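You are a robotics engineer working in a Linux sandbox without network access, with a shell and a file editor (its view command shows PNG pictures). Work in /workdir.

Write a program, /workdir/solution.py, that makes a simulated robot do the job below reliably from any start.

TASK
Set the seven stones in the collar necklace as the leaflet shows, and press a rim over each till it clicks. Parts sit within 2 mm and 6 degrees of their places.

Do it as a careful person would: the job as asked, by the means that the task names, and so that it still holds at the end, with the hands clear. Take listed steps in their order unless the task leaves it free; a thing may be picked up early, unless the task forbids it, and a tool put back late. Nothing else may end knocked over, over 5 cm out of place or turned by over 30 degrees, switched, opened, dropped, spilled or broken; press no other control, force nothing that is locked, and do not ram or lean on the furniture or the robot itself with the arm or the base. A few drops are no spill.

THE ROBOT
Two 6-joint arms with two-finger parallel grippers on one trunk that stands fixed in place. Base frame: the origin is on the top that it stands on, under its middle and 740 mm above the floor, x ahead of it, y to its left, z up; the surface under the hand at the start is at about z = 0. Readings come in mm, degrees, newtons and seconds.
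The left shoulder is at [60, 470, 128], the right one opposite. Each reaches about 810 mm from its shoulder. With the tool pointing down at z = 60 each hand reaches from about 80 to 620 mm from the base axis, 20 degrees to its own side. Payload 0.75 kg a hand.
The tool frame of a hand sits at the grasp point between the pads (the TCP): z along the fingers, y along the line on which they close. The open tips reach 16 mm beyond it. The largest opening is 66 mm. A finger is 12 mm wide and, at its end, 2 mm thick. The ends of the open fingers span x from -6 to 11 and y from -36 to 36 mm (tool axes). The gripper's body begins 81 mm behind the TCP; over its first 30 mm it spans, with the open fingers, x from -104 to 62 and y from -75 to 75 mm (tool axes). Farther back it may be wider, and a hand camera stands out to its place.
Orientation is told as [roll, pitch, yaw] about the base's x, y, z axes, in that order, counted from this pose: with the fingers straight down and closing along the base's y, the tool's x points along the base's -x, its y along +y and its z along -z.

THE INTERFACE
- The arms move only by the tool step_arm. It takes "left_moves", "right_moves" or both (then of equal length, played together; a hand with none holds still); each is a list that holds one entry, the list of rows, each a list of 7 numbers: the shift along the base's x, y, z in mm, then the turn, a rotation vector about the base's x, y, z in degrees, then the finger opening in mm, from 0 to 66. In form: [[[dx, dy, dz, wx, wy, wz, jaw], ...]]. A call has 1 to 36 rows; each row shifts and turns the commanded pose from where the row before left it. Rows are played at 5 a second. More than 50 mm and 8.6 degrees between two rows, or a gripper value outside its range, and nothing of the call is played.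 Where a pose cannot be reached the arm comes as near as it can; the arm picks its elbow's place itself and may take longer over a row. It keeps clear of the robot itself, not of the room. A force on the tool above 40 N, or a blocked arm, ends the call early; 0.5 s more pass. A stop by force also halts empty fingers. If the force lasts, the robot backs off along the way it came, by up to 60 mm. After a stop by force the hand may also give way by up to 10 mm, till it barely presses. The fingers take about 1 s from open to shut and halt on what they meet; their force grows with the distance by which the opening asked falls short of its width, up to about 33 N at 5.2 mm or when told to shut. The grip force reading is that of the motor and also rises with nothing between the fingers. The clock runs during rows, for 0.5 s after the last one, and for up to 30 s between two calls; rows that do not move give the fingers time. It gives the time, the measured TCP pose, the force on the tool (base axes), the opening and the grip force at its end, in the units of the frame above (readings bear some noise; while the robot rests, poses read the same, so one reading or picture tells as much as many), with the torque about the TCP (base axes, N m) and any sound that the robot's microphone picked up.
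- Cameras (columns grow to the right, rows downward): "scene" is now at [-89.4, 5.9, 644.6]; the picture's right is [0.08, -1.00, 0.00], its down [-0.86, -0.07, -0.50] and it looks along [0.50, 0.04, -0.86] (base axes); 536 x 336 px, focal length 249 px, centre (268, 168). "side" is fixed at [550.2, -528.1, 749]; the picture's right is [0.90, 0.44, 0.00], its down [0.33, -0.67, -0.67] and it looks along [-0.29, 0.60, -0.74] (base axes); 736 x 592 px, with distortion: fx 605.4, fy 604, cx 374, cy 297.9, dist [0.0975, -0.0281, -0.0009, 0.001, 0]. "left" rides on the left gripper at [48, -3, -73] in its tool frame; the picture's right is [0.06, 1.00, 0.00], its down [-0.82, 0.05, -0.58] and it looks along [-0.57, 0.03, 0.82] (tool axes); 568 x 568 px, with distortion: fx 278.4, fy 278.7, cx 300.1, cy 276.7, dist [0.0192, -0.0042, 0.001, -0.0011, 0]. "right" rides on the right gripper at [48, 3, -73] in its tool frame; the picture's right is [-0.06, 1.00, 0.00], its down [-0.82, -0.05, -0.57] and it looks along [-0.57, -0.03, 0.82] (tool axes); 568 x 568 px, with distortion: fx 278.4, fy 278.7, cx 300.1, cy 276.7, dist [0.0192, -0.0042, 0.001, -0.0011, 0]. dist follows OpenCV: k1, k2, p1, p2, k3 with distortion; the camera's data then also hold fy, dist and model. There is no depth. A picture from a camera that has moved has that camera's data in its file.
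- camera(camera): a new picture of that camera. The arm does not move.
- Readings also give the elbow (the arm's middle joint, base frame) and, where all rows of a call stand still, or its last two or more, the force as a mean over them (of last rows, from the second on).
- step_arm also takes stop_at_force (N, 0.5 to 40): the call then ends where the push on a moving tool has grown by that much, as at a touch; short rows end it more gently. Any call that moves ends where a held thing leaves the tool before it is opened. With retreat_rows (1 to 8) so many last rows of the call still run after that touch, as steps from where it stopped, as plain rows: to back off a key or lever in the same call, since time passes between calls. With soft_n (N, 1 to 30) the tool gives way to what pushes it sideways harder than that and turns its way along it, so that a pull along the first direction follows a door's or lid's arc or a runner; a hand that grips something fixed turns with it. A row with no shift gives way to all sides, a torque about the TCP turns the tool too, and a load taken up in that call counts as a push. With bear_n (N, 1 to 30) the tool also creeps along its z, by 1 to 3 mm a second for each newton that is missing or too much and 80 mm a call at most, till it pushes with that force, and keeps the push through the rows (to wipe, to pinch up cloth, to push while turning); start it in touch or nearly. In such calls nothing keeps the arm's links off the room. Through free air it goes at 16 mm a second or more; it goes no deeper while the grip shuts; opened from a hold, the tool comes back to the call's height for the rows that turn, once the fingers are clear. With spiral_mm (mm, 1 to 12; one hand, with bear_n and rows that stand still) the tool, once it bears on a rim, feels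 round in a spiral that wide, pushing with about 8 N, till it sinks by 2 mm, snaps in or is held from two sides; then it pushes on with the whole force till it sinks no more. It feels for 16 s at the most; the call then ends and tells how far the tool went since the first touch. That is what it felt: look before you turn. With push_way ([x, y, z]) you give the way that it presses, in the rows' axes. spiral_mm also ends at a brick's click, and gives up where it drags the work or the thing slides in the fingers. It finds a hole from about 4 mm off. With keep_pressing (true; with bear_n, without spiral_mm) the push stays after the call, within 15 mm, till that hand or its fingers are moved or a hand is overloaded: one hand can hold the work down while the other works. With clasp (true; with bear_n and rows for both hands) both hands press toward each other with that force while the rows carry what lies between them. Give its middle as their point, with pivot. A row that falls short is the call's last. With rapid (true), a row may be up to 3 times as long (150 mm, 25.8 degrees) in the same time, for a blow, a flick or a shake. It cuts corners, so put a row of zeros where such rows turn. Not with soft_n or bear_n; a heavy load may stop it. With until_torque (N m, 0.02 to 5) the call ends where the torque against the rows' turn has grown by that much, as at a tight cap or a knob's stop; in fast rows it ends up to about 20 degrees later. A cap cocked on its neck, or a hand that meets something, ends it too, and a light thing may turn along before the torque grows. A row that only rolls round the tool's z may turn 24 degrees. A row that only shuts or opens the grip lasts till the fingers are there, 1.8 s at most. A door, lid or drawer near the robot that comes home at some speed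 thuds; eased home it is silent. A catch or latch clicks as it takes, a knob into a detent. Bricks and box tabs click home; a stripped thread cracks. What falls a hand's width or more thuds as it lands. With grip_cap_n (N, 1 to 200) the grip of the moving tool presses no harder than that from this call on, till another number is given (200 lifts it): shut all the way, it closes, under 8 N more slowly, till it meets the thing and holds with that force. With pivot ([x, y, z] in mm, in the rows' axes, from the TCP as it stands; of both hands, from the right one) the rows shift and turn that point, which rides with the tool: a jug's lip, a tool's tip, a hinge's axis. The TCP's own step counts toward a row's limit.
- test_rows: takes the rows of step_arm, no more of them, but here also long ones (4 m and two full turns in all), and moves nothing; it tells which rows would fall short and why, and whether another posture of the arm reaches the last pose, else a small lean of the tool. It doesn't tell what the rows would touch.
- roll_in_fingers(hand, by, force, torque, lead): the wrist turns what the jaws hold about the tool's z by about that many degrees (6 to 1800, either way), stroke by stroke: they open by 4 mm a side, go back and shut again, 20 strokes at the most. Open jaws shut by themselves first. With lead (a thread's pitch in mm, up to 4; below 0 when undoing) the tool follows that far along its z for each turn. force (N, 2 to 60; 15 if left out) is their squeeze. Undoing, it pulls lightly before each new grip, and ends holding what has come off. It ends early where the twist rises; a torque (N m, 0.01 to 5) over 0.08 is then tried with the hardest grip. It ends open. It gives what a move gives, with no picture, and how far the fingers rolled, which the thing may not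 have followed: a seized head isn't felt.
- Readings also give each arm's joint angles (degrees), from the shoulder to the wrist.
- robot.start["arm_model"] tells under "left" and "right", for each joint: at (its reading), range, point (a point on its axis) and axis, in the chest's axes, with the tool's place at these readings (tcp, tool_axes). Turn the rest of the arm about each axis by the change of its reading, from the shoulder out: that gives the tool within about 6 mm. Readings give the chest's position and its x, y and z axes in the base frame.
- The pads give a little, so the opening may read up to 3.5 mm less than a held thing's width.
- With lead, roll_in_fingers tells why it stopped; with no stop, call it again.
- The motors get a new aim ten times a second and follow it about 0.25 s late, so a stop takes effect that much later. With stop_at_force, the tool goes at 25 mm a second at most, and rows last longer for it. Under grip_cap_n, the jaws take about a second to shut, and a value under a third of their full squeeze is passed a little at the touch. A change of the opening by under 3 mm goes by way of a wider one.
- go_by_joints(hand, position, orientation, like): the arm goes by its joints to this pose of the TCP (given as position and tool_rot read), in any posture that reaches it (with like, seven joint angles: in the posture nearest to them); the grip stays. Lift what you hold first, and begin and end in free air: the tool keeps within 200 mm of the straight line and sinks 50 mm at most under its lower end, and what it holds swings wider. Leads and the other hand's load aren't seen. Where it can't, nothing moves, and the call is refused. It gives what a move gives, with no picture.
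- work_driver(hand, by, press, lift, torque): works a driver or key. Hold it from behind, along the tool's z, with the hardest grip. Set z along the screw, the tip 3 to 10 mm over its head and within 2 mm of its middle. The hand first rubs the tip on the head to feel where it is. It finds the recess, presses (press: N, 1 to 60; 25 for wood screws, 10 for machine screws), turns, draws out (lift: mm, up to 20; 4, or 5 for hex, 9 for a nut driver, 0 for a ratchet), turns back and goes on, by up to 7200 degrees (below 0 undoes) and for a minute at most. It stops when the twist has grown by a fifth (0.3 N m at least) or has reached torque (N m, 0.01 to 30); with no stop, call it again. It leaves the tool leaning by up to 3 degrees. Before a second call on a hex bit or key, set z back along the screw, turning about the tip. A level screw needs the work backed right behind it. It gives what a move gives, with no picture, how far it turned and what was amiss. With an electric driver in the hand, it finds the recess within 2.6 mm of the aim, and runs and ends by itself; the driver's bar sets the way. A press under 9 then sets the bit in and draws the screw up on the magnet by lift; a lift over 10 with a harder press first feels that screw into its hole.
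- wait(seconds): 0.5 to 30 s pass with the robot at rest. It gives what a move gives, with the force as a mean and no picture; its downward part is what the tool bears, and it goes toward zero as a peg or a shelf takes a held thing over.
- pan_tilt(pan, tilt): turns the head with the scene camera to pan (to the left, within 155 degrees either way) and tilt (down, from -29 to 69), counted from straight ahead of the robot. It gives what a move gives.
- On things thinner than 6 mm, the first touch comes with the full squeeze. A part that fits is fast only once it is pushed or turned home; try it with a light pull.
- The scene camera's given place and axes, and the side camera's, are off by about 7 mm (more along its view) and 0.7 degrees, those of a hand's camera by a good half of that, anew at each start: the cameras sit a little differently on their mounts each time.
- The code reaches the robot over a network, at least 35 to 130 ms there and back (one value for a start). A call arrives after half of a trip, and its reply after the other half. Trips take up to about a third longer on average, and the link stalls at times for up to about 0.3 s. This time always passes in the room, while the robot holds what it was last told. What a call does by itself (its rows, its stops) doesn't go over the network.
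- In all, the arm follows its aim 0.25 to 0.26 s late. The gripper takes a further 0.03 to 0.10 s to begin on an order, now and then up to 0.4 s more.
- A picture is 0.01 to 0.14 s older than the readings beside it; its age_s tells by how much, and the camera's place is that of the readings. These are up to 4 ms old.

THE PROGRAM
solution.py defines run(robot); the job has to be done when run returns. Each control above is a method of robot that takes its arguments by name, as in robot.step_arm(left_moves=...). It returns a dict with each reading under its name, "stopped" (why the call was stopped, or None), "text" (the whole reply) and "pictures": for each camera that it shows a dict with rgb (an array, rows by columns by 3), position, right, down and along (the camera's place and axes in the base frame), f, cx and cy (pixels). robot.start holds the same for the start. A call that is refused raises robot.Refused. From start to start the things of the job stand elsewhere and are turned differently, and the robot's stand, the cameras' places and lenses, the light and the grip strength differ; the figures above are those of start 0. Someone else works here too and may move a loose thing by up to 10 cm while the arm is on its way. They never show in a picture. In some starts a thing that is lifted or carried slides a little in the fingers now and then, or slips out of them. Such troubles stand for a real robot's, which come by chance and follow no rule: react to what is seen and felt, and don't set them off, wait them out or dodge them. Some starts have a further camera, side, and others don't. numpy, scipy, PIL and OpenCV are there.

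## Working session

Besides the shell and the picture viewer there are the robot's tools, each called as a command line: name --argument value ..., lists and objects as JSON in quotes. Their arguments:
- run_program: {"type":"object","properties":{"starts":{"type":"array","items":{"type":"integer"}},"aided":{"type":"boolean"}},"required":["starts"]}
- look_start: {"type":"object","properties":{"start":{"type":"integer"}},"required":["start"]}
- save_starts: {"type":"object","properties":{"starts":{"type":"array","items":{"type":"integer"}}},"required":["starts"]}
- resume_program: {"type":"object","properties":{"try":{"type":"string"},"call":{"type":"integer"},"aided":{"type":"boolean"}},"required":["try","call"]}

Start 0 reads:
t: 0.0
left_position: [294.1, 197.7, 268.0]
left_tool_rot: [0.5, 0.4, 0.0]
left_ft_force: [0.1, 0.3, 0.1]
left_moment: [-0.01, -0.01, 0.02]
left_opening: 66.0
left_grip_force: 0.0
left_joint angles: [49.3, 0.9, 0.0, 81.3, 0.0, 98.4, 49.2]
left_elbow: [102.2, 421.1, 427.2]
right_position: [283.5, -61.7, 271.8]
right_tool_rot: [-0.7, 0.3, 0.1]
right_ft_force: [-1.0, -0.5, 0.3]
right_moment: [-0.03, 0.02, -0.02]
right_opening: 66.0
right_grip_force: 0.0
right_joint angles: [61.3, 26.1, 0.0, 44.5, 0.0, 110.2, 61.2]
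right_elbow: [149.0, -306.9, 371.1]
chest position: [0.2, -0.1, 128.0]
chest axes: [[1.0, 0.0004, 0.0], [-0.0004, 1.0, 0.0], [0.0, 0.0, 1.0]]
head pan, tilt: [4.8, 59.9]
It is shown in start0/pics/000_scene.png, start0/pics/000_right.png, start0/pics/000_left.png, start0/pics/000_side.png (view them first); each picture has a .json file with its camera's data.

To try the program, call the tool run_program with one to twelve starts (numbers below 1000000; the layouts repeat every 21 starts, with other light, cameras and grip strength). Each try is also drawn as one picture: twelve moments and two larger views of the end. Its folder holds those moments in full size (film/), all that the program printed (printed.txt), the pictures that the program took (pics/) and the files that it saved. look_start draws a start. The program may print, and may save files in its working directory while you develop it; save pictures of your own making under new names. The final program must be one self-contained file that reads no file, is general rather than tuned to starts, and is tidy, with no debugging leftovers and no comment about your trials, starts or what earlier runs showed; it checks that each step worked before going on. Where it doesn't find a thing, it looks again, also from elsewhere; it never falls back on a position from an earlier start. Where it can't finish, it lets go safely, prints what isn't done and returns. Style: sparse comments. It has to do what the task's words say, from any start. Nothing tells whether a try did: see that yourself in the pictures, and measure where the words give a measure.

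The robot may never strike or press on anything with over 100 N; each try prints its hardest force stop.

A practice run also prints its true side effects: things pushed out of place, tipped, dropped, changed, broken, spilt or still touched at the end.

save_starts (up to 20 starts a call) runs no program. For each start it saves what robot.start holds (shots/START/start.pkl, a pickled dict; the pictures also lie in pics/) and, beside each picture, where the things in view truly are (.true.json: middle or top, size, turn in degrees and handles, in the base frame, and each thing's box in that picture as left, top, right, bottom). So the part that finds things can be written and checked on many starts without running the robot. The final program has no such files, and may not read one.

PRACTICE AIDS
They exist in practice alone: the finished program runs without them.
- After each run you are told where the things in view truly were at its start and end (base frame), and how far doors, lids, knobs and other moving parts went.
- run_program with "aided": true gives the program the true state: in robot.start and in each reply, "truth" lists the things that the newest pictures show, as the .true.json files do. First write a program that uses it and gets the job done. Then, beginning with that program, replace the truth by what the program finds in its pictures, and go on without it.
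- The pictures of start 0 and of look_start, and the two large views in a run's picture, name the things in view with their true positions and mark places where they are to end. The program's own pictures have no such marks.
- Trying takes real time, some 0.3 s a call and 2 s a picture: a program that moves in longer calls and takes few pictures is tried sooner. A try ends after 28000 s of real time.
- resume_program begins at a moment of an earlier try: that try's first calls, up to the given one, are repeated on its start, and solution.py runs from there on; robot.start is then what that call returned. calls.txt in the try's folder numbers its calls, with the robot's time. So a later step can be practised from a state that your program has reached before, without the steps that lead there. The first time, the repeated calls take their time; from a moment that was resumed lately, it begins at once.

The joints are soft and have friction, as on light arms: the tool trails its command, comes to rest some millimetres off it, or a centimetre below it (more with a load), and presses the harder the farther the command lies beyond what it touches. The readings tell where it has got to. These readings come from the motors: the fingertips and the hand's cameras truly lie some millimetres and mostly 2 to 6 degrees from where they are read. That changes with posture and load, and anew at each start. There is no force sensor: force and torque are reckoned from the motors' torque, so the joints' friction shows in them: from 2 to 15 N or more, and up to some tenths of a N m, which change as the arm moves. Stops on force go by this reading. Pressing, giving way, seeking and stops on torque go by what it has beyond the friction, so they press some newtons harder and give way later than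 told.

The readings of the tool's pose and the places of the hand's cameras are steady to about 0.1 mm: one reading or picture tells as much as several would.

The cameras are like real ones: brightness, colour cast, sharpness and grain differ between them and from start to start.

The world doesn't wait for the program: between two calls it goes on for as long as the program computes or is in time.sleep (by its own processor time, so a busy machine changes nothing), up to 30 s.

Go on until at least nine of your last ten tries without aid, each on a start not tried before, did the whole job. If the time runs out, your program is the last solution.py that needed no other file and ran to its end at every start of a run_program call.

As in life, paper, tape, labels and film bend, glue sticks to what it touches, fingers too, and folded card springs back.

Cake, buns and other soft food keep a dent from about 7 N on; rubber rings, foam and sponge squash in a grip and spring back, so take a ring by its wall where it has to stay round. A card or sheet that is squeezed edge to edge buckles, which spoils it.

```bash
cd /workdir; ls -laR . | head -50; cat start0/pics/*.json; nproc; free -g; python3 -V; pip list 2>/dev/null
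```

```text
.:
total 16
drwxr-xr-x  4 agent agent 4096 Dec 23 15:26 .
drwxr-xr-x 22 root  root  4096 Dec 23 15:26 ..
drwxr-xr-x  2 agent agent 4096 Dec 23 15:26 pics
drwxr-xr-x  3 agent agent 4096 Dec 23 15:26 start0

./pics:
total 8
drwxr-xr-x 2 agent agent 4096 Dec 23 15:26 .
drwxr-xr-x 4 agent agent 4096 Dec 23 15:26 ..

./start0:
total 12
drwxr-xr-x 3 agent agent 4096 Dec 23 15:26 .
drwxr-xr-x 4 agent agent 4096 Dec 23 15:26 ..
drwxr-xr-x 2 agent agent 4096 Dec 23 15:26 pics

./start0/pics:
total 1848
drwxr-xr-x 2 agent agent   4096 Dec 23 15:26 .
drwxr-xr-x 3 agent agent   4096 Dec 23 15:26 ..
-rw-r--r-- 1 agent agent    272 Jan  1  1970 000_left.json
-rw-r--r-- 1 agent agent 428971 Jan  1  1970 000_left.png
-rw-r--r-- 1 agent agent    275 Jan  1  1970 000_right.json
-rw-r--r-- 1 agent agent 458923 Jan  1  1970 000_right.png
-rw-r--r-- 1 agent agent    192 Jan  1  1970 000_scene.json
-rw-r--r-- 1 agent agent 288042 Jan  1  1970 000_scene.png
-rw-r--r-- 1 agent agent    273 Jan  1  1970 000_side.json
-rw-r--r-- 1 agent agent 682620 Jan  1  1970 000_side.png
{"position": [247.0, 194.8, 340.8], "right": [-0.0602, 0.9981, 0.0093], "down": [0.8208, 0.0441, 0.5696], "along": [0.5681, 0.0419, -0.8219], "f": 278.4, "cx": 300.1, "cy": 276.7, "fy": 278.7, "dist": [0.0192, -0.0042, 0.001, -0.0011, 0], "model": "radial", "age_s": 0.04}{"position": [235.9, -57.8, 346.2], "right": [0.0573, 0.9983, -0.0118], "down": [0.8205, -0.0404, 0.5701], "along": [0.5687, -0.0424, -0.8215], "f": 278.4, "cx": 300.1, "cy": 276.7, "fy": 278.7, "dist": [0.0192, -0.0042, 0.001, -0.0011, 0], "model": "radial", "age_s": 0.023}{"position": [-89.4, 5.9, 644.6], "right": [0.0841, -0.9965, 0.0], "down": [-0.8619, -0.0728, -0.5018], "along": [0.5001, 0.0422, -0.865], "f": 248.6, "cx": 268.0, "cy": 168.0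, "age_s": 0.032}{"position": [550.2, -528.1, 749.0], "right": [0.8985, 0.4389, 0.0], "down": [0.3253, -0.6659, -0.6713], "along": [-0.2947, 0.6032, -0.7412], "f": 605.4, "cx": 374.0, "cy": 297.9, "fy": 604.0, "dist": [0.0975, -0.0281, -0.0009, 0.001, 0], "model": "radial", "age_s": 0.028}2
               total        used        free      shared  buff/cache   available
Mem:               3           0           3           0           0           3
Swap:              0           0           0
Python 3.13.15
```

View /workdir/start0/pics/000_scene.png

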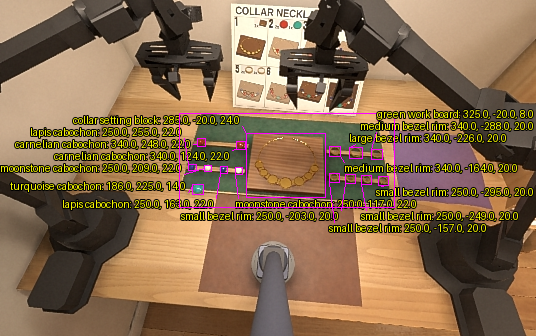

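View /workdir/start0/pics/000_right.png

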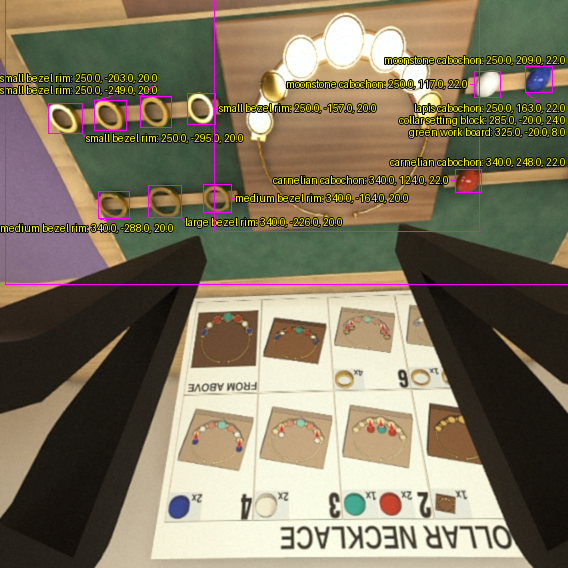

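View /workdir/start0/pics/000_left.png

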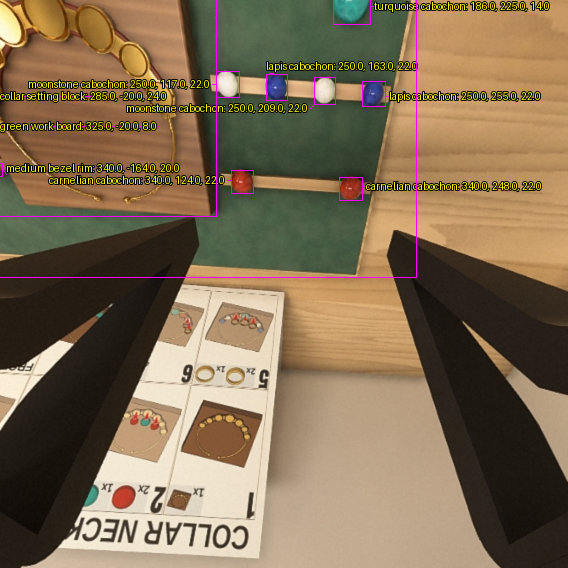

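View /workdir/start0/pics/000_side.png

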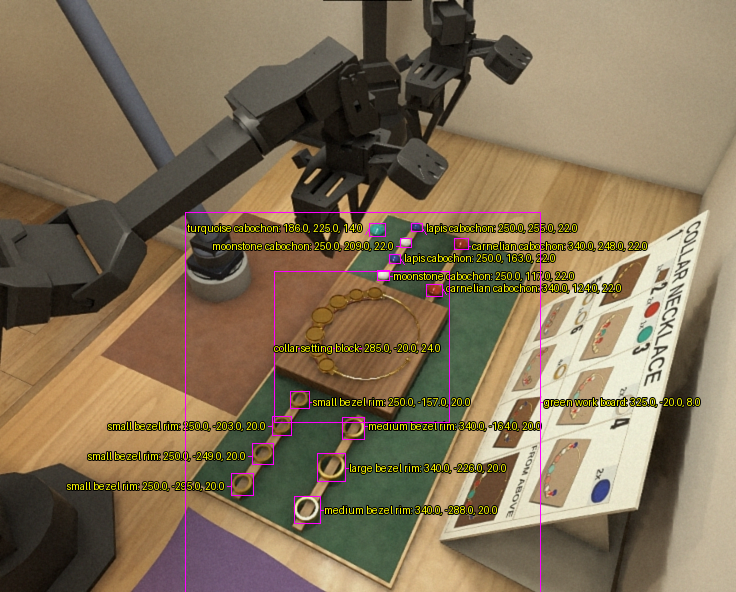

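save_starts --starts '[0,1,2,3,4,5,6,7,8,9,10,11,12,13,14,15,16,17,18,19]'

```text
shots/0: start.pkl, pics/000_scene.true.json, pics/000_right.true.json, pics/000_left.true.json, pics/000_side.true.json
shots/1: start.pkl, pics/000_scene.true.json, pics/000_right.true.json, pics/000_left.true.json, pics/000_side.true.json
shots/2: start.pkl, pics/000_scene.true.json, pics/000_right.true.json, pics/000_left.true.json, pics/000_side.true.json
shots/3: start.pkl, pics/000_scene.true.json, pics/000_right.true.json, pics/000_left.true.json, pics/000_side.true.json
shots/4: start.pkl, pics/000_scene.true.json, pics/000_right.true.json, pics/000_left.true.json, pics/000_side.true.json
shots/5: start.pkl, pics/000_scene.true.json, pics/000_right.true.json, pics/000_left.true.json, pics/000_side.true.json
shots/6: start.pkl, pics/000_scene.true.json, pics/000_right.true.json, pics/000_left.true.json, pics/000_side.true.json
shots/7: start.pkl, pics/000_scene.true.json, pics/000_right.true.json, pics/000_left.true.json, pics/000_side.true.json
shots/8: start.pkl, pics/000_scene.true.json, pics/000_right.true.json, pics/000_left.true.json, pics/000_side.true.json
shots/9: start.pkl, pics/000_scene.true.json, pics/000_right.true.json, pics/000_left.true.json, pics/000_side.true.json
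shots/10: start.pkl, pics/000_scene.true.json, pics/000_right.true.json, pics/000_left.true.json, pics/000_side.true.json
shots/11: start.pkl, pics/000_scene.true.json, pics/000_right.true.json, pics/000_left.true.json, pics/000_side.true.json
shots/12: start.pkl, pics/000_scene.true.json, pics/000_right.true.json, pics/000_left.true.json, pics/000_side.true.json
shots/13: start.pkl, pics/000_scene.true.json, pics/000_right.true.json, pics/000_left.true.json, pics/000_side.true.json
shots/14: start.pkl, pics/000_scene.true.json, pics/000_right.true.json, pics/000_left.true.json, pics/000_side.true.json
shots/15: start.pkl, pics/000_scene.true.json, pics/000_right.true.json, pics/000_left.true.json, pics/000_side.true.json
shots/16: start.pkl, pics/000_scene.true.json, pics/000_right.true.json, pics/000_left.true.json, pics/000_side.true.json
shots/17: start.pkl, pics/000_scene.true.json, pics/000_right.true.json, pics/000_left.true.json, pics/000_side.true.json
shots/18: start.pkl, pics/000_scene.true.json, pics/000_right.true.json, pics/000_left.true.json, pics/000_side.true.json
shots/19: start.pkl, pics/000_scene.true.json, pics/000_right.true.json, pics/000_left.true.json, pics/000_side.true.json
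```

look_start --start 1

```text
t: 0.0
left_position: [296.4, 194.6, 308.3]
left_tool_rot: [0.5, 0.3, -0.1]
left_ft_force: [0.9, -0.4, 0.6]
left_moment: [-0.03, 0.03, 0.01]
left_opening: 65.9
left_grip_force: 0.0
left_joint angles: [49.4, 3.4, 0.0, 70.4, 0.0, 106.9, 49.3]
left_elbow: [109.9, 412.2, 424.0]
right_position: [270.9, -103.9, 279.1]
right_tool_rot: [-0.5, 0.3, 0.1]
right_ft_force: [-0.4, 0.0, 0.3]
right_moment: [-0.01, 0.0, -0.01]
right_opening: 65.9
right_grip_force: 0.0
right_joint angles: [60.1, 14.8, 0.0, 60.4, 0.0, 105.3, 59.9]
right_elbow: [126.9, -354.0, 402.8]
chest position: [0.0, 0.0, 128.2]
chest axes: [[1.0, 0.0, 0.0], [0.0, 1.0, 0.0], [0.0, 0.0, 1.0]]
head pan, tilt: [-5.9, 48.5]
pictures: runs/002_start1/pics/000_scene.png, runs/002_start1/pics/000_right.png, runs/002_start1/pics/000_left.png, runs/002_start1/pics/000_side.png
```

```bash
cd /workdir; cat shots/0/pics/000_scene.true.json; echo; python3 -c "
import pickle
s=pickle.load(open('shots/0/start.pkl','rb'))
for k,v in s.items():
    if k=='pictures':
        for c,p in v.items(): print(c,{a:(b.shape if a=='rgb' else b) for a,b in p.items()})
    else: print(k,repr(v))
"; python3 -c "
import numpy,scipy,cv2,PIL;print(numpy.__version__,scipy.__version__,cv2.__version__,PIL.__version__)"; ls shots/0/pics; python3 -c "import matplotlib"; which gcc
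```

```text
{"time_s": 0.0, "things": [{"name": "turquoise cabochon", "centre": [186.0, 225.0, 14.0], "size": [30.0, 30.0, 12.0], "yaw": -118.0, "tilt": 0, "foot_top_z": [8.0, 20.0], "box": [192, 184, 203, 194]}, {"name": "carnelian cabochon", "centre": [340.0, 248.0, 22.0], "size": [25.0, 25.0, 12.0], "yaw": 127.0, "tilt": 0, "foot_top_z": [16.0, 28.0], "box": [197, 138, 205, 146]}, {"name": "carnelian cabochon", "centre": [340.0, 124.0, 22.0], "size": [25.0, 25.0, 12.0], "yaw": 164.0, "tilt": 0, "foot_top_z": [16.0, 28.0], "box": [236, 141, 245, 149]}, {"name": "moonstone cabochon", "centre": [250.0, 209.0, 22.0], "size": [20.0, 20.0, 11.0], "yaw": -159.0, "tilt": 0, "foot_top_z": [16.0, 27.0], "box": [204, 165, 211, 171]}, {"name": "moonstone cabochon", "centre": [250.0, 117.0, 22.0], "size": [20.0, 20.0, 11.0], "yaw": -122.0, "tilt": 0, "foot_top_z": [16.0, 27.0], "box": [235, 167, 242, 174]}, {"name": "lapis cabochon", "centre": [250.0, 163.0, 22.0], "size": [20.0, 20.0, 11.0], "yaw": -85.0, "tilt": 0, "foot_top_z": [16.0, 27.0], "box": [220, 166, 227, 173]}, {"name": "lapis cabochon", "centre": [250.0, 255.0, 22.0], "size": [20.0, 20.0, 11.0], "yaw": -48.0, "tilt": 0, "foot_top_z": [16.0, 27.0], "box": [188, 164, 196, 170]}, {"name": "large bezel rim", "centre": [340.0, -226.0, 20.0], "size": [36.0, 36.0, 8.0], "yaw": 90.0, "tilt": 0, "foot_top_z": [16.0, 24.0], "box": [349, 147, 362, 158]}, {"name": "medium bezel rim", "centre": [340.0, -164.0, 20.0], "size": [31.0, 31.0, 8.0], "yaw": 90.0, "tilt": 0, "foot_top_z": [16.0, 24.0], "box": [329, 146, 340, 156]}, {"name": "medium bezel rim", "centre": [340.0, -288.0, 20.0], "size": [31.0, 31.0, 8.0], "yaw": 90.0, "tilt": 0, "foot_top_z": [16.0, 24.0], "box": [371, 149, 382, 159]}, {"name": "small bezel rim", "centre":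 [250.0, -295.0, 20.0], "size": [26.0, 26.0, 8.0], "yaw": 90.0, "tilt": 0, "foot_top_z": [16.0, 24.0], "box": [378, 176, 388, 185]}, {"name": "small bezel rim", "centre": [250.0, -249.0, 20.0], "size": [26.0, 26.0, 8.0], "yaw": 90.0, "tilt": 0, "foot_top_z": [16.0, 24.0], "box": [361, 175, 371, 184]}, {"name": "small bezel rim", "centre": [250.0, -203.0, 20.0], "size": [26.0, 26.0, 8.0], "yaw": 90.0, "tilt": 0, "foot_top_z": [16.0, 24.0], "box": [345, 174, 355, 183]}, {"name": "small bezel rim", "centre": [250.0, -157.0, 20.0], "size": [26.0, 26.0, 8.0], "yaw": 90.0, "tilt": 0, "foot_top_z": [16.0, 24.0], "box": [329, 173, 339, 182]}, {"name": "collar setting block", "centre": [285.0, -20.0, 24.0], "size": [215.0, 190.0, 32.0], "yaw": -90.0, "tilt": 0, "foot_top_z": [8.0, 41.0], "box": [246, 133, 325, 197]}, {"name": "green work board", "centre": [325.0, -20.0, 8.0], "size": [600.0, 290.0, 16.0], "yaw": -90.0, "tilt": 0, "foot_top_z": [0.0, 16.0], "box": [179, 113, 394, 207]}]}
stopped None
text 't: 0.0\nleft_position: [294.1, 197.7, 268.0]\nleft_tool_rot: [0.5, 0.4, 0.0]\nleft_ft_force: [0.1, 0.3, 0.1]\nleft_moment: [-0.01, -0.01, 0.02]\nleft_opening: 66.0\nleft_grip_force: 0.0\nleft_joint angles: [49.3, 0.9, 0.0, 81.3, 0.0, 98.4, 49.2]\nleft_elbow: [102.2, 421.1, 427.2]\nright_position: [283.5, -61.7, 271.8]\nright_tool_rot: [-0.7, 0.3, 0.1]\nright_ft_force: [-1.0, -0.5, 0.3]\nright_moment: [-0.03, 0.02, -0.02]\nright_opening: 66.0\nright_grip_force: 0.0\nright_joint angles: [61.3, 26.1, 0.0, 44.5, 0.0, 110.2, 61.2]\nright_elbow: [149.0, -306.9, 371.1]\nchest position: [0.2, -0.1, 128.0]\nchest axes: [[1.0, 0.0004, 0.0], [-0.0004, 1.0, 0.0], [0.0, 0.0, 1.0]]\nhead pan, tilt: [4.8, 59.9]'
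t 0.0
left_position [294.1, 197.7, 268.0]
left_tool_rot [0.5, 0.4, 0.0]
left_ft_force [0.1, 0.3, 0.1]
left_moment [-0.01, -0.01, 0.02]
left_opening 66.0
left_grip_force 0.0
left_joint angles [49.3, 0.9, 0.0, 81.3, 0.0, 98.4, 49.2]
left_elbow [102.2, 421.1, 427.2]
right_position [283.5, -61.7, 271.8]
right_tool_rot [-0.7, 0.3, 0.1]
right_ft_force [-1.0, -0.5, 0.3]
right_moment [-0.03, 0.02, -0.02]
right_opening 66.0
right_grip_force 0.0
right_joint angles [61.3, 26.1, 0.0, 44.5, 0.0, 110.2, 61.2]
right_elbow [149.0, -306.9, 371.1]
chest position [0.2, -0.1, 128.0]
chest axes [[1.0, 0.0004, 0.0], [-0.0004, 1.0, 0.0], [0.0, 0.0, 1.0]]
head pan, tilt [4.8, 59.9]
scene {'position': array([-89.4,   5.9, 644.6]), 'right': array([ 0.0841, -0.9965,  0.    ]), 'down': array([-0.8619, -0.0728, -0.5018]), 'along': array([ 0.5001,  0.0422, -0.865 ]), 'f': 248.6, 'cx': 268.0, 'cy': 168.0, 'age_s': 0.032, 'rgb': (336, 536, 3)}
right {'position': array([235.9, -57.8, 346.2]), 'right': array([ 0.0573,  0.9983, -0.0118]), 'down': array([ 0.8205, -0.0404,  0.5701]), 'along': array([ 0.5687, -0.0424, -0.8215]), 'f': 278.4, 'cx': 300.1, 'cy': 276.7, 'fy': 278.7, 'dist': array([ 0.0192, -0.0042,  0.001 , -0.0011,  0.    ]), 'model': 'radial', 'age_s': 0.023, 'rgb': (568, 568, 3)}
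left {'position': array([247. , 194.8, 340.8]), 'right': array([-0.0602,  0.9981,  0.0093]), 'down': array([0.8208, 0.0441, 0.5696]), 'along': array([ 0.5681,  0.0419, -0.8219]), 'f': 278.4, 'cx': 300.1, 'cy': 276.7, 'fy': 278.7, 'dist': array([ 0.0192, -0.0042,  0.001 , -0.0011,  0.    ]), 'model': 'radial', 'age_s': 0.04, 'rgb': (568, 568, 3)}
side {'position': array([ 550.2, -528.1,  749. ]), 'right': array([0.8985, 0.4389, 0.    ]), 'down': array([ 0.3253, -0.6659, -0.6713]), 'along': array([-0.2947,  0.6032, -0.7412]), 'f': 605.4, 'cx': 374.0, 'cy': 297.9, 'fy': 604.0, 'dist': array([ 0.0975, -0.0281, -0.0009,  0.001 ,  0.    ]), 'model': 'radial', 'age_s': 0.028, 'rgb': (592, 736, 3)}
arm_model {'left': {'at': [49.32, 0.89, 0.0, 81.32, 0.01, 98.42, 49.23], 'range': [[-175.0, 175.0], [-104.0, 70.0], [0.0, 0.0], [2.0, 178.0], [-175.0, 175.0], [-105.0, 126.0], [-175.0, 175.0]], 'point': [[60.0, 470.0, -48.0], [60.0, 470.0, 0.0], [60.0, 470.0, 0.0], [101.8, 421.3, 299.1], [231.0, 271.1, 326.2], [295.6, 195.9, 339.8], [294.8, 196.8, 235.0]], 'axis': [[0.0, 0.0, -1.0], [0.7584, 0.6518, 0.0], [0.0, 0.0, 0.0], [0.7584, 0.6518, 0.0], [-0.6458, 0.7514, -0.1356], [0.7584, 0.6518, -0.0002], [0.0073, -0.0082, 0.9999]], 'slides': [False, False, False, False, False, False, False], 'tcp': [294.2, 197.5, 140.0], 'tool_axes': [[-1.0, 0.0009, 0.0065], [0.0009, 1.0, 0.0082], [-0.0065, 0.0082, -0.9999]]}, 'right': {'at': [61.32, 26.07, 0.0, 44.46, -0.02, 110.25, 61.2], 'range': [[-175.0, 175.0], [-104.0, 70.0], [0.0, 0.0], [2.0, 178.0], [-175.0, 175.0], [-105.0, 126.0], [-175.0, 175.0]], 'point': [[60.0, -470.0, -48.0], [60.0, -470.0, 0.0], [60.0, -470.0, 0.0], [148.9, -307.4, 243.3], [239.4, -142.0, 310.0], [284.7, -59.2, 343.3], [284.0, -60.5, 238.6]], 'axis': [[0.0, 0.0, 1.0], [-0.8773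, 0.4799, 0.0], [0.0, 0.0, 0.0], [-0.8773, 0.4799, 0.0], [0.4524, 0.8272, 0.3333], [-0.8773, 0.48, -0.0004], [-0.0062, -0.0121, -0.9999]], 'slides': [False, False, False, False, False, False, False], 'tcp': [283.5, -61.7, 143.6], 'tool_axes': [[-1.0, -0.0011, 0.0054], [-0.0012, 0.9999, -0.0121], [-0.0054, -0.0121, -0.9999]]}}
2.3.5 1.16.1 4.12.0 12.3.0
000_left.json
000_left.png
000_left.true.json
000_right.json
000_right.png
000_right.true.json
000_scene.json
000_scene.png
000_scene.true.json
000_side.json
000_side.png
000_side.true.jsonTraceback (most recent call last):
  File "<string>", line 1, in <module>
    import matplotlib
ModuleNotFoundError: No module named 'matplotlib'
which: no gcc in (/usr/local/sbin:/usr/local/bin:/usr/sbin:/usr/bin:/sbin:/bin)
```

View /workdir/runs/002_start1/pics/000_side.png

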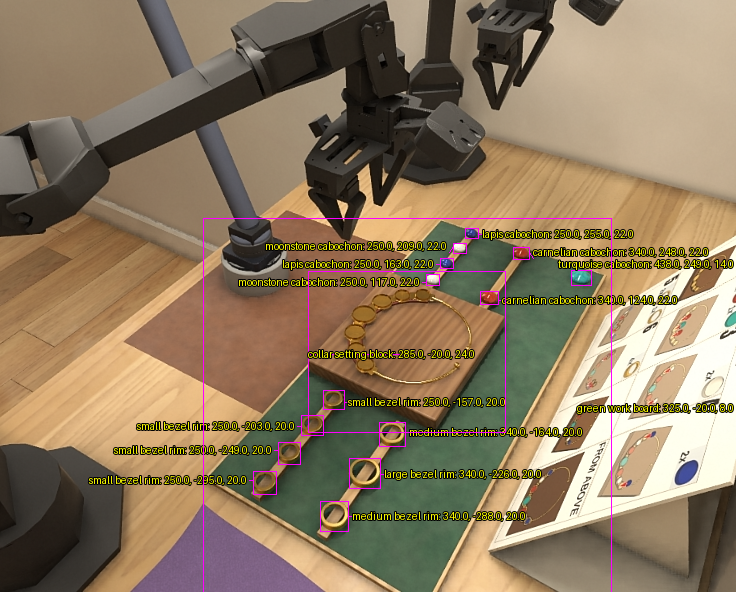

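```bash
cd /workdir; cat > tab.py <<'E'
import json,glob,pickle
for s in range(20):
    T={}
    for f in glob.glob(f'shots/{s}/pics/*.true.json'):
        for t in json.load(open(f))['things']:
            T[(t['name'],tuple(t['centre']))]=t
    st=pickle.load(open(f'shots/{s}/start.pkl','rb'))
    print(s, list(st['pictures']), st['left_position'],st['right_position'], st['head pan, tilt'], 'sh', st['arm_model']['left']['point'][1], st['chest position'])
    print('   ', ' '.join(f"{n[:4]}{c[0]:.0f},{c[1]:.0f},{c[2]:.0f}" +(f"/{t['yaw']:.0f}" if 'block' in n or 'board' in n else '') for (n,c),t in sorted(T.items())))
    print('   ', {c:(p['rgb'].shape[:2],p['f']) for c,p in st['pictures'].items()})
E
python3 tab.py
python3 -c "
from PIL import Image
ims=[Image.open(f'shots/{s}/pics/000_scene.png').convert('RGB') for s in range(20)]
W=Image.new('RGB',(4*480,5*300))
for i,m in enumerate(ims): W.paste(m.resize((480,300)),((i%4)*480,(i//4)*300))
W.save('pics/scenes.png')"
```

```text
0 ['scene', 'right', 'left', 'side'] [294.1, 197.7, 268.0] [283.5, -61.7, 271.8] [4.8, 59.9] sh [60.0, 470.0, 0.0] [0.2, -0.1, 128.0]
    carn340,124,22 carn340,248,22 coll285,-20,24/-90 gree325,-20,8/-90 lapi250,163,22 lapi250,255,22 larg340,-226,20 medi340,-288,20 medi340,-164,20 moon250,117,22 moon250,209,22 smal250,-295,20 smal250,-249,20 smal250,-203,20 smal250,-157,20 turq186,225,14
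    {'scene': ((336, 536), 248.6), 'right': ((568, 568), 278.4), 'left': ((568, 568), 278.4), 'side': ((592, 736), 605.4)}
1 ['scene', 'right', 'left', 'side'] [296.4, 194.6, 308.3] [270.9, -103.9, 279.1] [-5.9, 48.5] sh [60.0, 470.0, 0.0] [0.0, 0.0, 128.2]
    carn340,124,22 carn340,248,22 coll285,-20,24/-90 gree325,-20,8/-90 lapi250,163,22 lapi250,255,22 larg340,-226,20 medi340,-288,20 medi340,-164,20 moon250,117,22 moon250,209,22 smal250,-295,20 smal250,-249,20 smal250,-203,20 smal250,-157,20 turq438,249,14
    {'scene': ((336, 536), 204.6), 'right': ((568, 568), 278.4), 'left': ((568, 568), 278.4), 'side': ((592, 736), 658.8)}
2 ['scene', 'right', 'left', 'side'] [338.4, 246.3, 227.0] [338.2, -105.8, 226.0] [0.7, 58.1] sh [60.0, 470.0, 0.0] [0.1, 0.1, 128.0]
    carn390,124,22 carn390,248,22 coll335,-20,24/-90 gree375,-20,8/-90 lapi300,163,22 lapi300,255,22 larg390,-226,20 medi390,-288,20 medi390,-164,20 moon300,117,22 moon300,209,22 smal300,-295,20 smal300,-249,20 smal300,-203,20 smal300,-157,20 turq244,299,6
    {'scene': ((336, 536), 242.4), 'right': ((568, 568), 278.4), 'left': ((568, 568), 278.4), 'side': ((592, 736), 606.6)}
3 ['scene', 'right', 'left', 'side'] [315.2, 275.5, 286.0] [290.0, -1.7, 224.5] [0.7, 59.2] sh [60.0, 470.0, 0.0] [0.1, 0.1, 128.1]
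    carn340,224,22 carn340,348,22 coll285,80,24/-90 gree325,80,8/-90 lapi250,263,22 lapi250,355,22 larg340,-126,20 medi340,-188,20 medi340,-64,20 moon250,217,22 moon250,309,22 smal250,-195,20 smal250,-149,20 smal250,-103,20 smal250,-57,20 turq410,306,14
    {'scene': ((336, 536), 257.4), 'right': ((568, 568), 278.4), 'left': ((568, 568), 278.4), 'side': ((592, 736), 647.3)}
4 ['scene', 'right', 'left', 'side'] [327.9, 135.1, 226.3] [337.6, -106.8, 225.8] [-0.2, 48.6] sh [60.0, 470.0, 0.0] [-0.1, -0.1, 127.9]
    carn390,124,22 carn390,248,22 coll335,-20,24/-90 gree375,-20,8/-90 lapi300,163,22 lapi300,255,22 larg390,-226,20 medi390,-288,20 medi390,-164,20 moon300,117,22 moon300,209,22 smal300,-295,20 smal300,-249,20 smal300,-203,20 smal300,-157,20 turq488,200,14
    {'scene': ((336, 536), 226.8), 'right': ((568, 568), 278.4), 'left': ((568, 568), 278.4), 'side': ((592, 736), 728.2)}
5 ['scene', 'right', 'left', 'side'] [361.8, 210.0, 226.7] [287.2, -42.3, 271.7] [12.7, 60.1] sh [60.0, 470.0, 0.0] [0.0, 0.1, 128.1]
    carn340,174,22 carn340,298,22 coll285,30,24/-90 gree325,30,8/-90 lapi250,213,22 lapi250,305,22 larg340,-176,20 medi340,-238,20 medi340,-114,20 moon250,167,22 moon250,259,22 smal250,-245,20 smal250,-199,20 smal250,-153,20 smal250,-107,20 turq155,108,6
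    {'scene': ((336, 536), 257.0), 'right': ((568, 568), 278.4), 'left': ((568, 568), 278.4), 'side': ((592, 736), 666.7)}
6 ['scene', 'right', 'left', 'side'] [268.3, 232.2, 324.8] [345.8, -77.8, 224.8] [17.3, 61.1] sh [60.0, 470.0, 0.0] [0.1, -0.0, 128.2]
    carn390,174,22 carn390,298,22 coll335,30,24/-90 gree375,30,8/-90 lapi300,213,22 lapi300,305,22 larg390,-176,20 medi390,-238,20 medi390,-114,20 moon300,167,22 moon300,259,22 smal300,-245,20 smal300,-199,20 smal300,-153,20 smal300,-107,20 turq398,365,6
    {'scene': ((336, 536), 235.1), 'right': ((568, 568), 278.4), 'left': ((568, 568), 278.4), 'side': ((592, 736), 673.4)}
7 ['scene', 'right', 'left', 'side'] [328.1, 133.9, 273.0] [335.4, -113.1, 225.8] [-7.6, 58.7] sh [60.0, 470.0, 0.0] [0.1, 0.0, 128.1]
    carn390,124,22 carn390,248,22 coll335,-20,24/-90 gree375,-20,8/-90 lapi300,163,22 lapi300,255,22 larg390,-226,20 medi390,-288,20 medi390,-164,20 moon300,117,22 moon300,209,22 smal300,-295,20 smal300,-249,20 smal300,-203,20 smal300,-157,20 turq202,117,6
    {'scene': ((336, 536), 236.3), 'right': ((568, 568), 278.4), 'left': ((568, 568), 278.4), 'side': ((592, 736), 623.6)}
8 ['scene', 'right', 'left', 'side'] [293.1, 299.3, 308.6] [352.8, -33.6, 223.8] [15.9, 60.6] sh [60.0, 470.0, 0.0] [0.0, 0.0, 128.1]
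    carn340,174,22 carn340,298,22 coll285,30,24/-90 gree325,30,8/-90 lapi250,213,22 lapi250,305,22 larg340,-176,20 medi340,-238,20 medi340,-114,20 moon250,167,22 moon250,259,22 smal250,-245,20 smal250,-199,20 smal250,-153,20 smal250,-107,20 turq183,345,6
    {'scene': ((336, 536), 239.3), 'right': ((568, 568), 278.4), 'left': ((568, 568), 278.4), 'side': ((592, 736), 666.2)}
9 ['scene', 'right', 'left', 'side'] [317.1, 158.7, 226.5] [336.9, -108.6, 225.5] [-9.0, 61.9] sh [60.0, 470.0, 0.0] [-0.0, 0.1, 128.1]
    carn390,124,22 carn390,248,22 coll335,-20,24/-90 gree375,-20,8/-90 lapi300,163,22 lapi300,255,22 larg390,-226,20 medi390,-288,20 medi390,-164,20 moon300,117,22 moon300,209,22 smal300,-295,20 smal300,-249,20 smal300,-203,20 smal300,-157,20 turq225,241,12
    {'scene': ((336, 536), 247.7), 'right': ((568, 568), 278.4), 'left': ((568, 568), 278.4), 'side': ((592, 736), 759.5)}
10 ['scene', 'right', 'left', 'side'] [286.2, 305.6, 332.6] [396.0, -470.1, 204.9] [12.4, 47.2] sh [60.0, 470.0, 0.0] [-0.1, 0.1, 127.9]
    carn340,224,22 carn340,348,22 coll285,80,24/-90 lapi250,263,22 lapi250,355,22 larg340,-126,20 medi340,-188,20 medi340,-64,20 moon250,217,22 moon250,309,22 purp327,-374,0 smal250,-195,20 smal250,-149,20 smal250,-103,20 smal250,-57,20 turq338,425,6
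    {'scene': ((336, 536), 217.9), 'right': ((568, 568), 278.4), 'left': ((568, 568), 278.4), 'side': ((592, 736), 779.0)}
11 ['scene', 'right', 'left', 'side'] [356.0, 220.5, 227.0] [333.5, -118.3, 226.3] [-7.5, 66.1] sh [60.0, 470.0, 0.0] [0.1, -0.1, 128.1]
    carn390,124,22 carn390,248,22 coll335,-20,24/-90 gree375,-20,8/-90 lapi300,163,22 lapi300,255,22 larg390,-226,20 medi390,-288,20 medi390,-164,20 moon300,117,22 moon300,209,22 smal300,-295,20 smal300,-249,20 smal300,-203,20 smal300,-157,20 turq298,350,6
    {'scene': ((336, 536), 218.3), 'right': ((568, 568), 278.4), 'left': ((568, 568), 278.4), 'side': ((592, 736), 574.8)}
12 ['scene', 'right', 'left', 'side'] [308.6, 283.2, 309.1] [350.0, -55.9, 224.3] [11.8, 57.0] sh [60.0, 470.0, 0.0] [-0.0, -0.1, 127.9]
    carn340,174,22 carn340,298,22 coll285,30,24/-90 gree325,30,8/-90 lapi250,213,22 lapi250,305,22 larg340,-176,20 medi340,-238,20 medi340,-114,20 moon250,167,22 moon250,259,22 smal250,-245,20 smal250,-199,20 smal250,-153,20 smal250,-107,20 turq427,325,14
    {'scene': ((336, 536), 203.4), 'right': ((568, 568), 278.4), 'left': ((568, 568), 278.4), 'side': ((592, 736), 779.0)}
13 ['scene', 'right', 'left', 'side'] [322.6, 267.5, 303.3] [351.9, -43.7, 224.8] [4.5, 62.8] sh [60.0, 470.0, 0.0] [-0.1, -0.0, 128.0]
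    carn390,174,22 carn390,298,22 coll335,30,24/-90 gree375,30,8/-90 lapi300,213,22 lapi300,305,22 larg390,-176,20 medi390,-238,20 medi390,-114,20 moon300,167,22 moon300,259,22 smal300,-245,20 smal300,-199,20 smal300,-153,20 smal300,-107,20 turq251,265,14
    {'scene': ((336, 536), 254.9), 'right': ((568, 568), 278.4), 'left': ((568, 568), 278.4), 'side': ((592, 736), 713.5)}
14 ['scene', 'right', 'left', 'side'] [368.5, 199.0, 226.7] [338.0, -105.5, 225.3] [-1.7, 50.2] sh [60.0, 470.0, 0.0] [0.1, 0.0, 128.2]
    carn340,124,22 carn340,248,22 coll285,-20,24/-90 gree325,-20,8/-90 lapi250,163,22 lapi250,255,22 larg340,-226,20 medi340,-288,20 medi340,-164,20 moon250,117,22 moon250,209,22 smal250,-295,20 smal250,-249,20 smal250,-203,20 smal250,-157,20 turq415,295,10
    {'scene': ((336, 536), 275.8), 'right': ((568, 568), 278.4), 'left': ((568, 568), 278.4), 'side': ((592, 736), 779.0)}
15 ['scene', 'right', 'left', 'side'] [300.1, 329.8, 344.3] [289.4, -12.3, 225.3] [12.5, 60.8] sh [60.0, 470.0, 0.0] [0.1, 0.1, 128.1]
    carn340,224,22 carn340,348,22 coll285,80,24/-90 gree325,80,8/-90 lapi250,263,22 lapi250,355,22 larg340,-126,20 medi340,-188,20 medi340,-64,20 moon250,217,22 moon250,309,22 smal250,-195,20 smal250,-149,20 smal250,-103,20 smal250,-57,20 turq427,282,14
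    {'scene': ((336, 536), 206.3), 'right': ((568, 568), 278.4), 'left': ((568, 568), 278.4), 'side': ((592, 736), 632.7)}
16 ['scene', 'right', 'left', 'side'] [318.3, 156.8, 226.8] [346.0, -75.7, 225.4] [-7.3, 65.2] sh [60.0, 470.0, 0.0] [-0.1, -0.1, 128.0]
    carn340,124,22 carn340,248,22 coll285,-20,24/-90 gree325,-20,8/-90 lapi250,163,22 lapi250,255,22 larg340,-226,20 medi340,-288,20 medi340,-164,20 moon250,117,22 moon250,209,22 smal250,-295,20 smal250,-249,20 smal250,-203,20 smal250,-157,20 turq199,217,14
    {'scene': ((336, 536), 217.6), 'right': ((568, 568), 278.4), 'left': ((568, 568), 278.4), 'side': ((592, 736), 655.2)}
17 ['scene', 'right', 'left', 'side'] [301.2, 187.4, 296.8] [288.2, -34.3, 225.3] [-6.5, 59.2] sh [60.0, 470.0, 0.0] [-0.0, -0.1, 128.0]
    carn340,174,22 carn340,298,22 coll285,30,24/-90 gree325,30,8/-90 lapi250,213,22 lapi250,305,22 larg340,-176,20 medi340,-238,20 medi340,-114,20 moon250,167,22 moon250,259,22 smal250,-245,20 smal250,-199,20 smal250,-153,20 smal250,-107,20 turq418,177,14
    {'scene': ((336, 536), 253.7), 'right': ((568, 568), 278.4), 'left': ((568, 568), 278.4), 'side': ((592, 736), 779.0)}
18 ['scene', 'right', 'left', 'side'] [380.2, 324.0, 281.5] [348.0, -67.1, 224.4] [1.3, 60.0] sh [60.0, 470.0, 0.0] [0.1, -0.0, 127.9]
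    carn340,174,22 carn340,298,22 coll285,30,24/-90 gree325,30,8/-90 lapi250,213,22 lapi250,305,22 larg340,-176,20 medi340,-238,20 medi340,-114,20 moon250,167,22 moon250,259,22 smal250,-245,20 smal250,-199,20 smal250,-153,20 smal250,-107,20 turq163,215,6
    {'scene': ((336, 536), 238.0), 'right': ((568, 568), 278.4), 'left': ((568, 568), 278.4), 'side': ((592, 736), 580.4)}
19 ['scene', 'right', 'left', 'side'] [329.2, 131.2, 265.6] [325.4, -140.8, 264.0] [3.5, 57.0] sh [60.0, 470.0, 0.0] [-0.1, 0.0, 128.0]
    carn390,124,22 carn390,248,22 coll335,-20,24/-90 gree375,-20,8/-90 lapi300,163,22 lapi300,255,22 larg390,-226,20 medi390,-288,20 medi390,-164,20 moon300,117,22 moon300,209,22 smal300,-295,20 smal300,-249,20 smal300,-203,20 smal300,-157,20 turq210,147,6
    {'scene': ((336, 536), 270.6), 'right': ((568, 568), 278.4), 'left': ((568, 568), 278.4), 'side': ((592, 736), 779.0)}
```

View /workdir/pics/scenes.png

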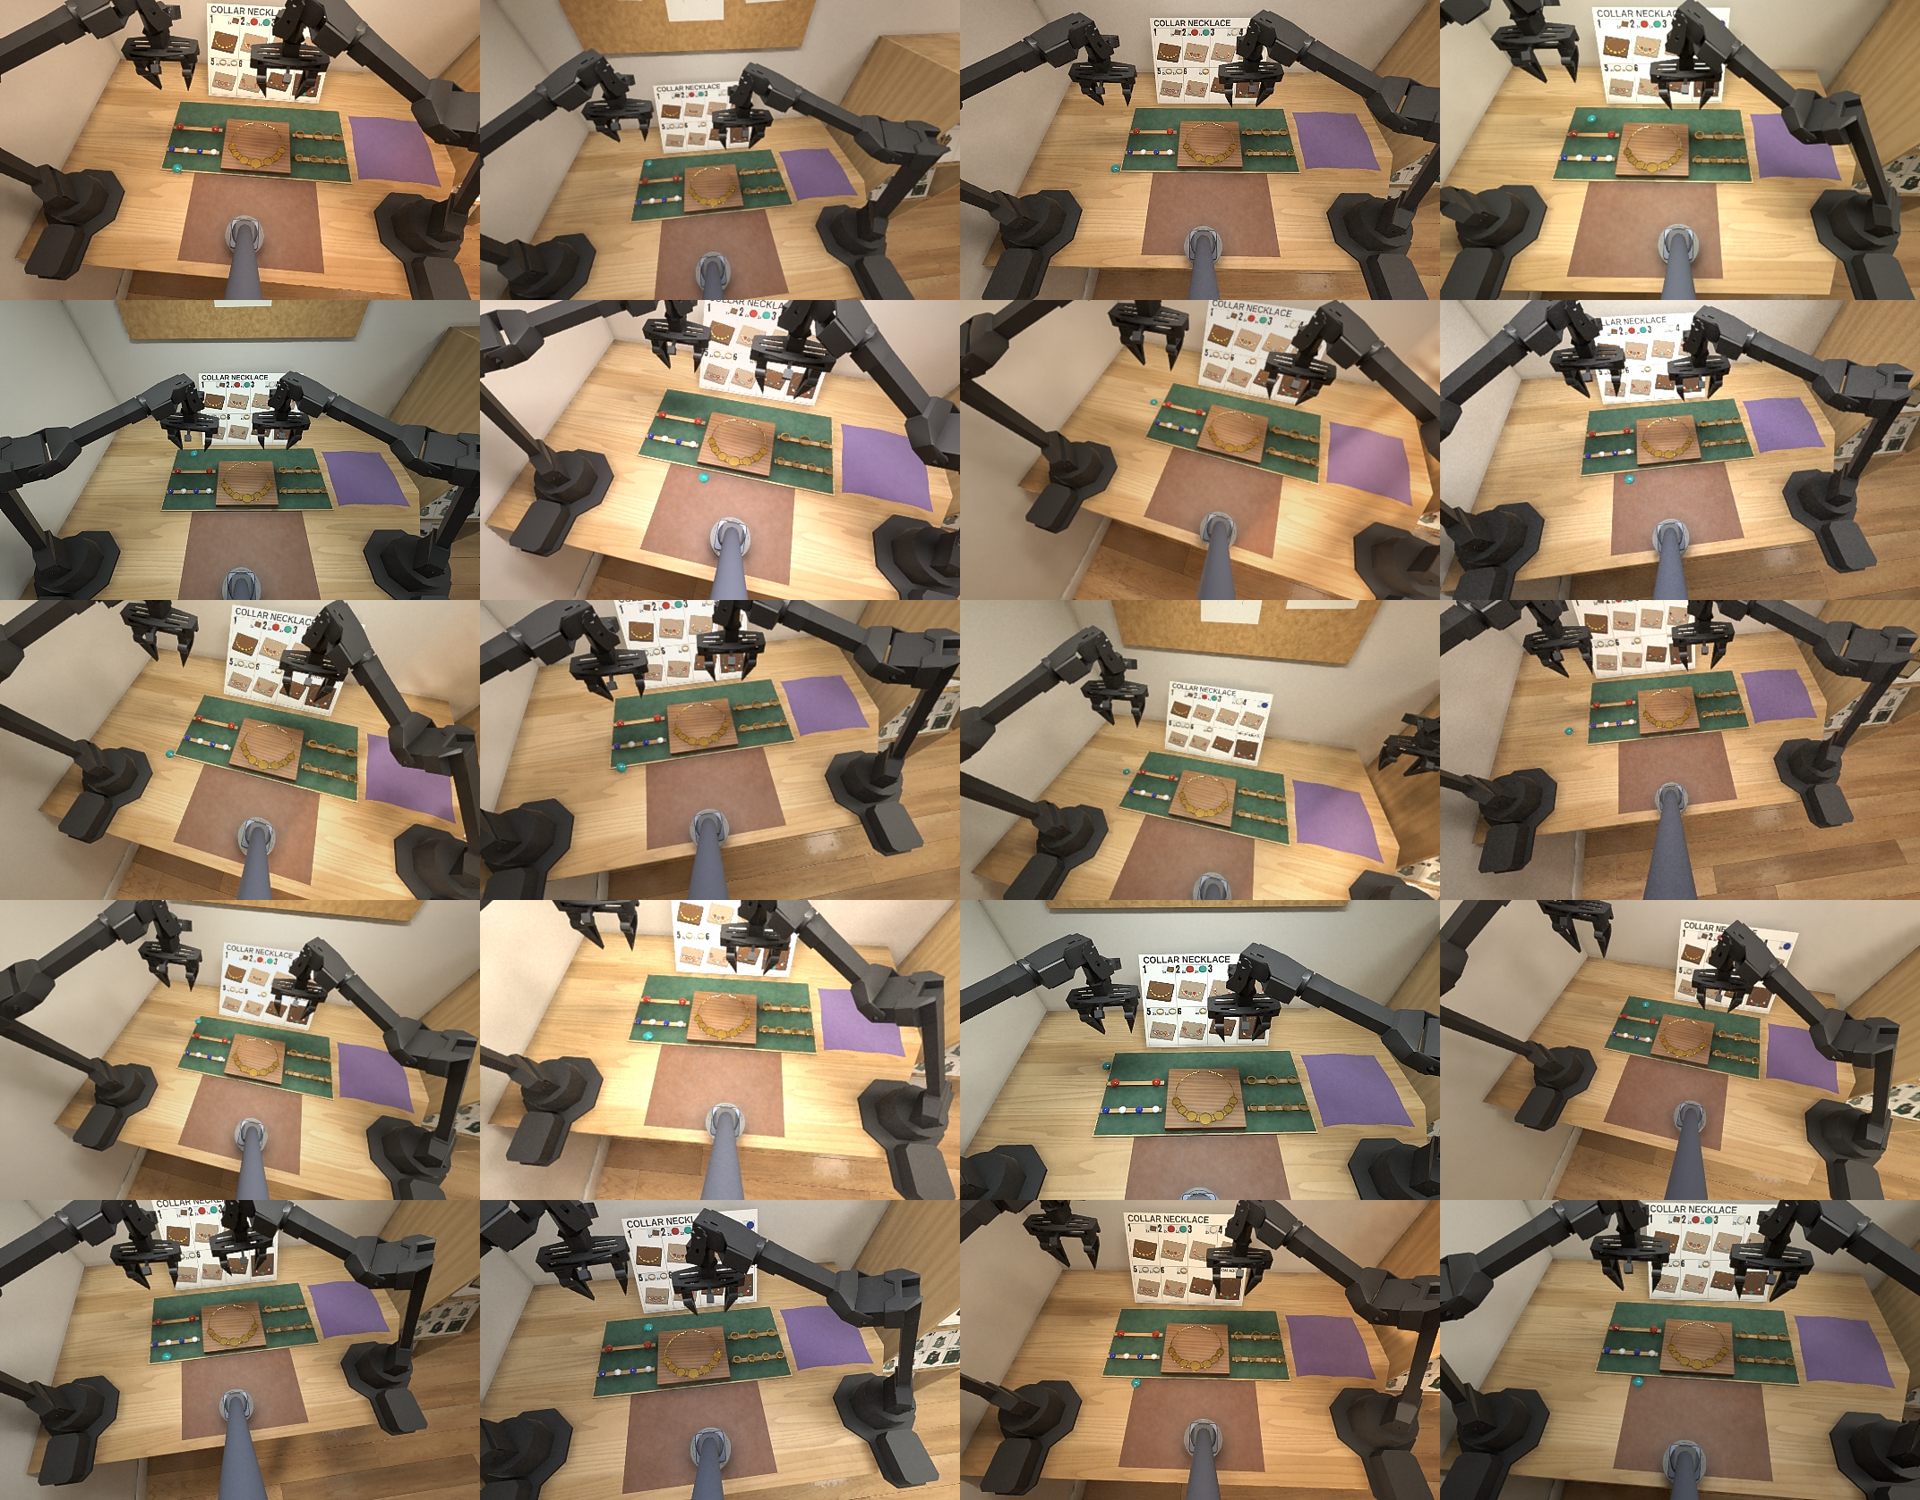

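```bash
cd /workdir; python3 -c "
from PIL import Image
ims=[Image.open(f'shots/{s}/pics/000_right.png').convert('RGB').rotate(180) for s in (0,2,3,4,5,13)]
W=Image.new('RGB',(3*568,2*568))
for i,m in enumerate(ims): W.paste(m,((i%3)*568,(i//3)*568))
W.save('pics/rights.png')
Image.open('shots/0/pics/000_right.png').crop((130,280,530,568)).rotate(180).resize((1600,1152),Image.LANCZOS).save('pics/leaf.png')
Image.open('shots/12/pics/000_side.png').crop((200,200,700,592)).resize((1500,1176),Image.LANCZOS).save('pics/side.png')
"
```

```text
(no output)
```

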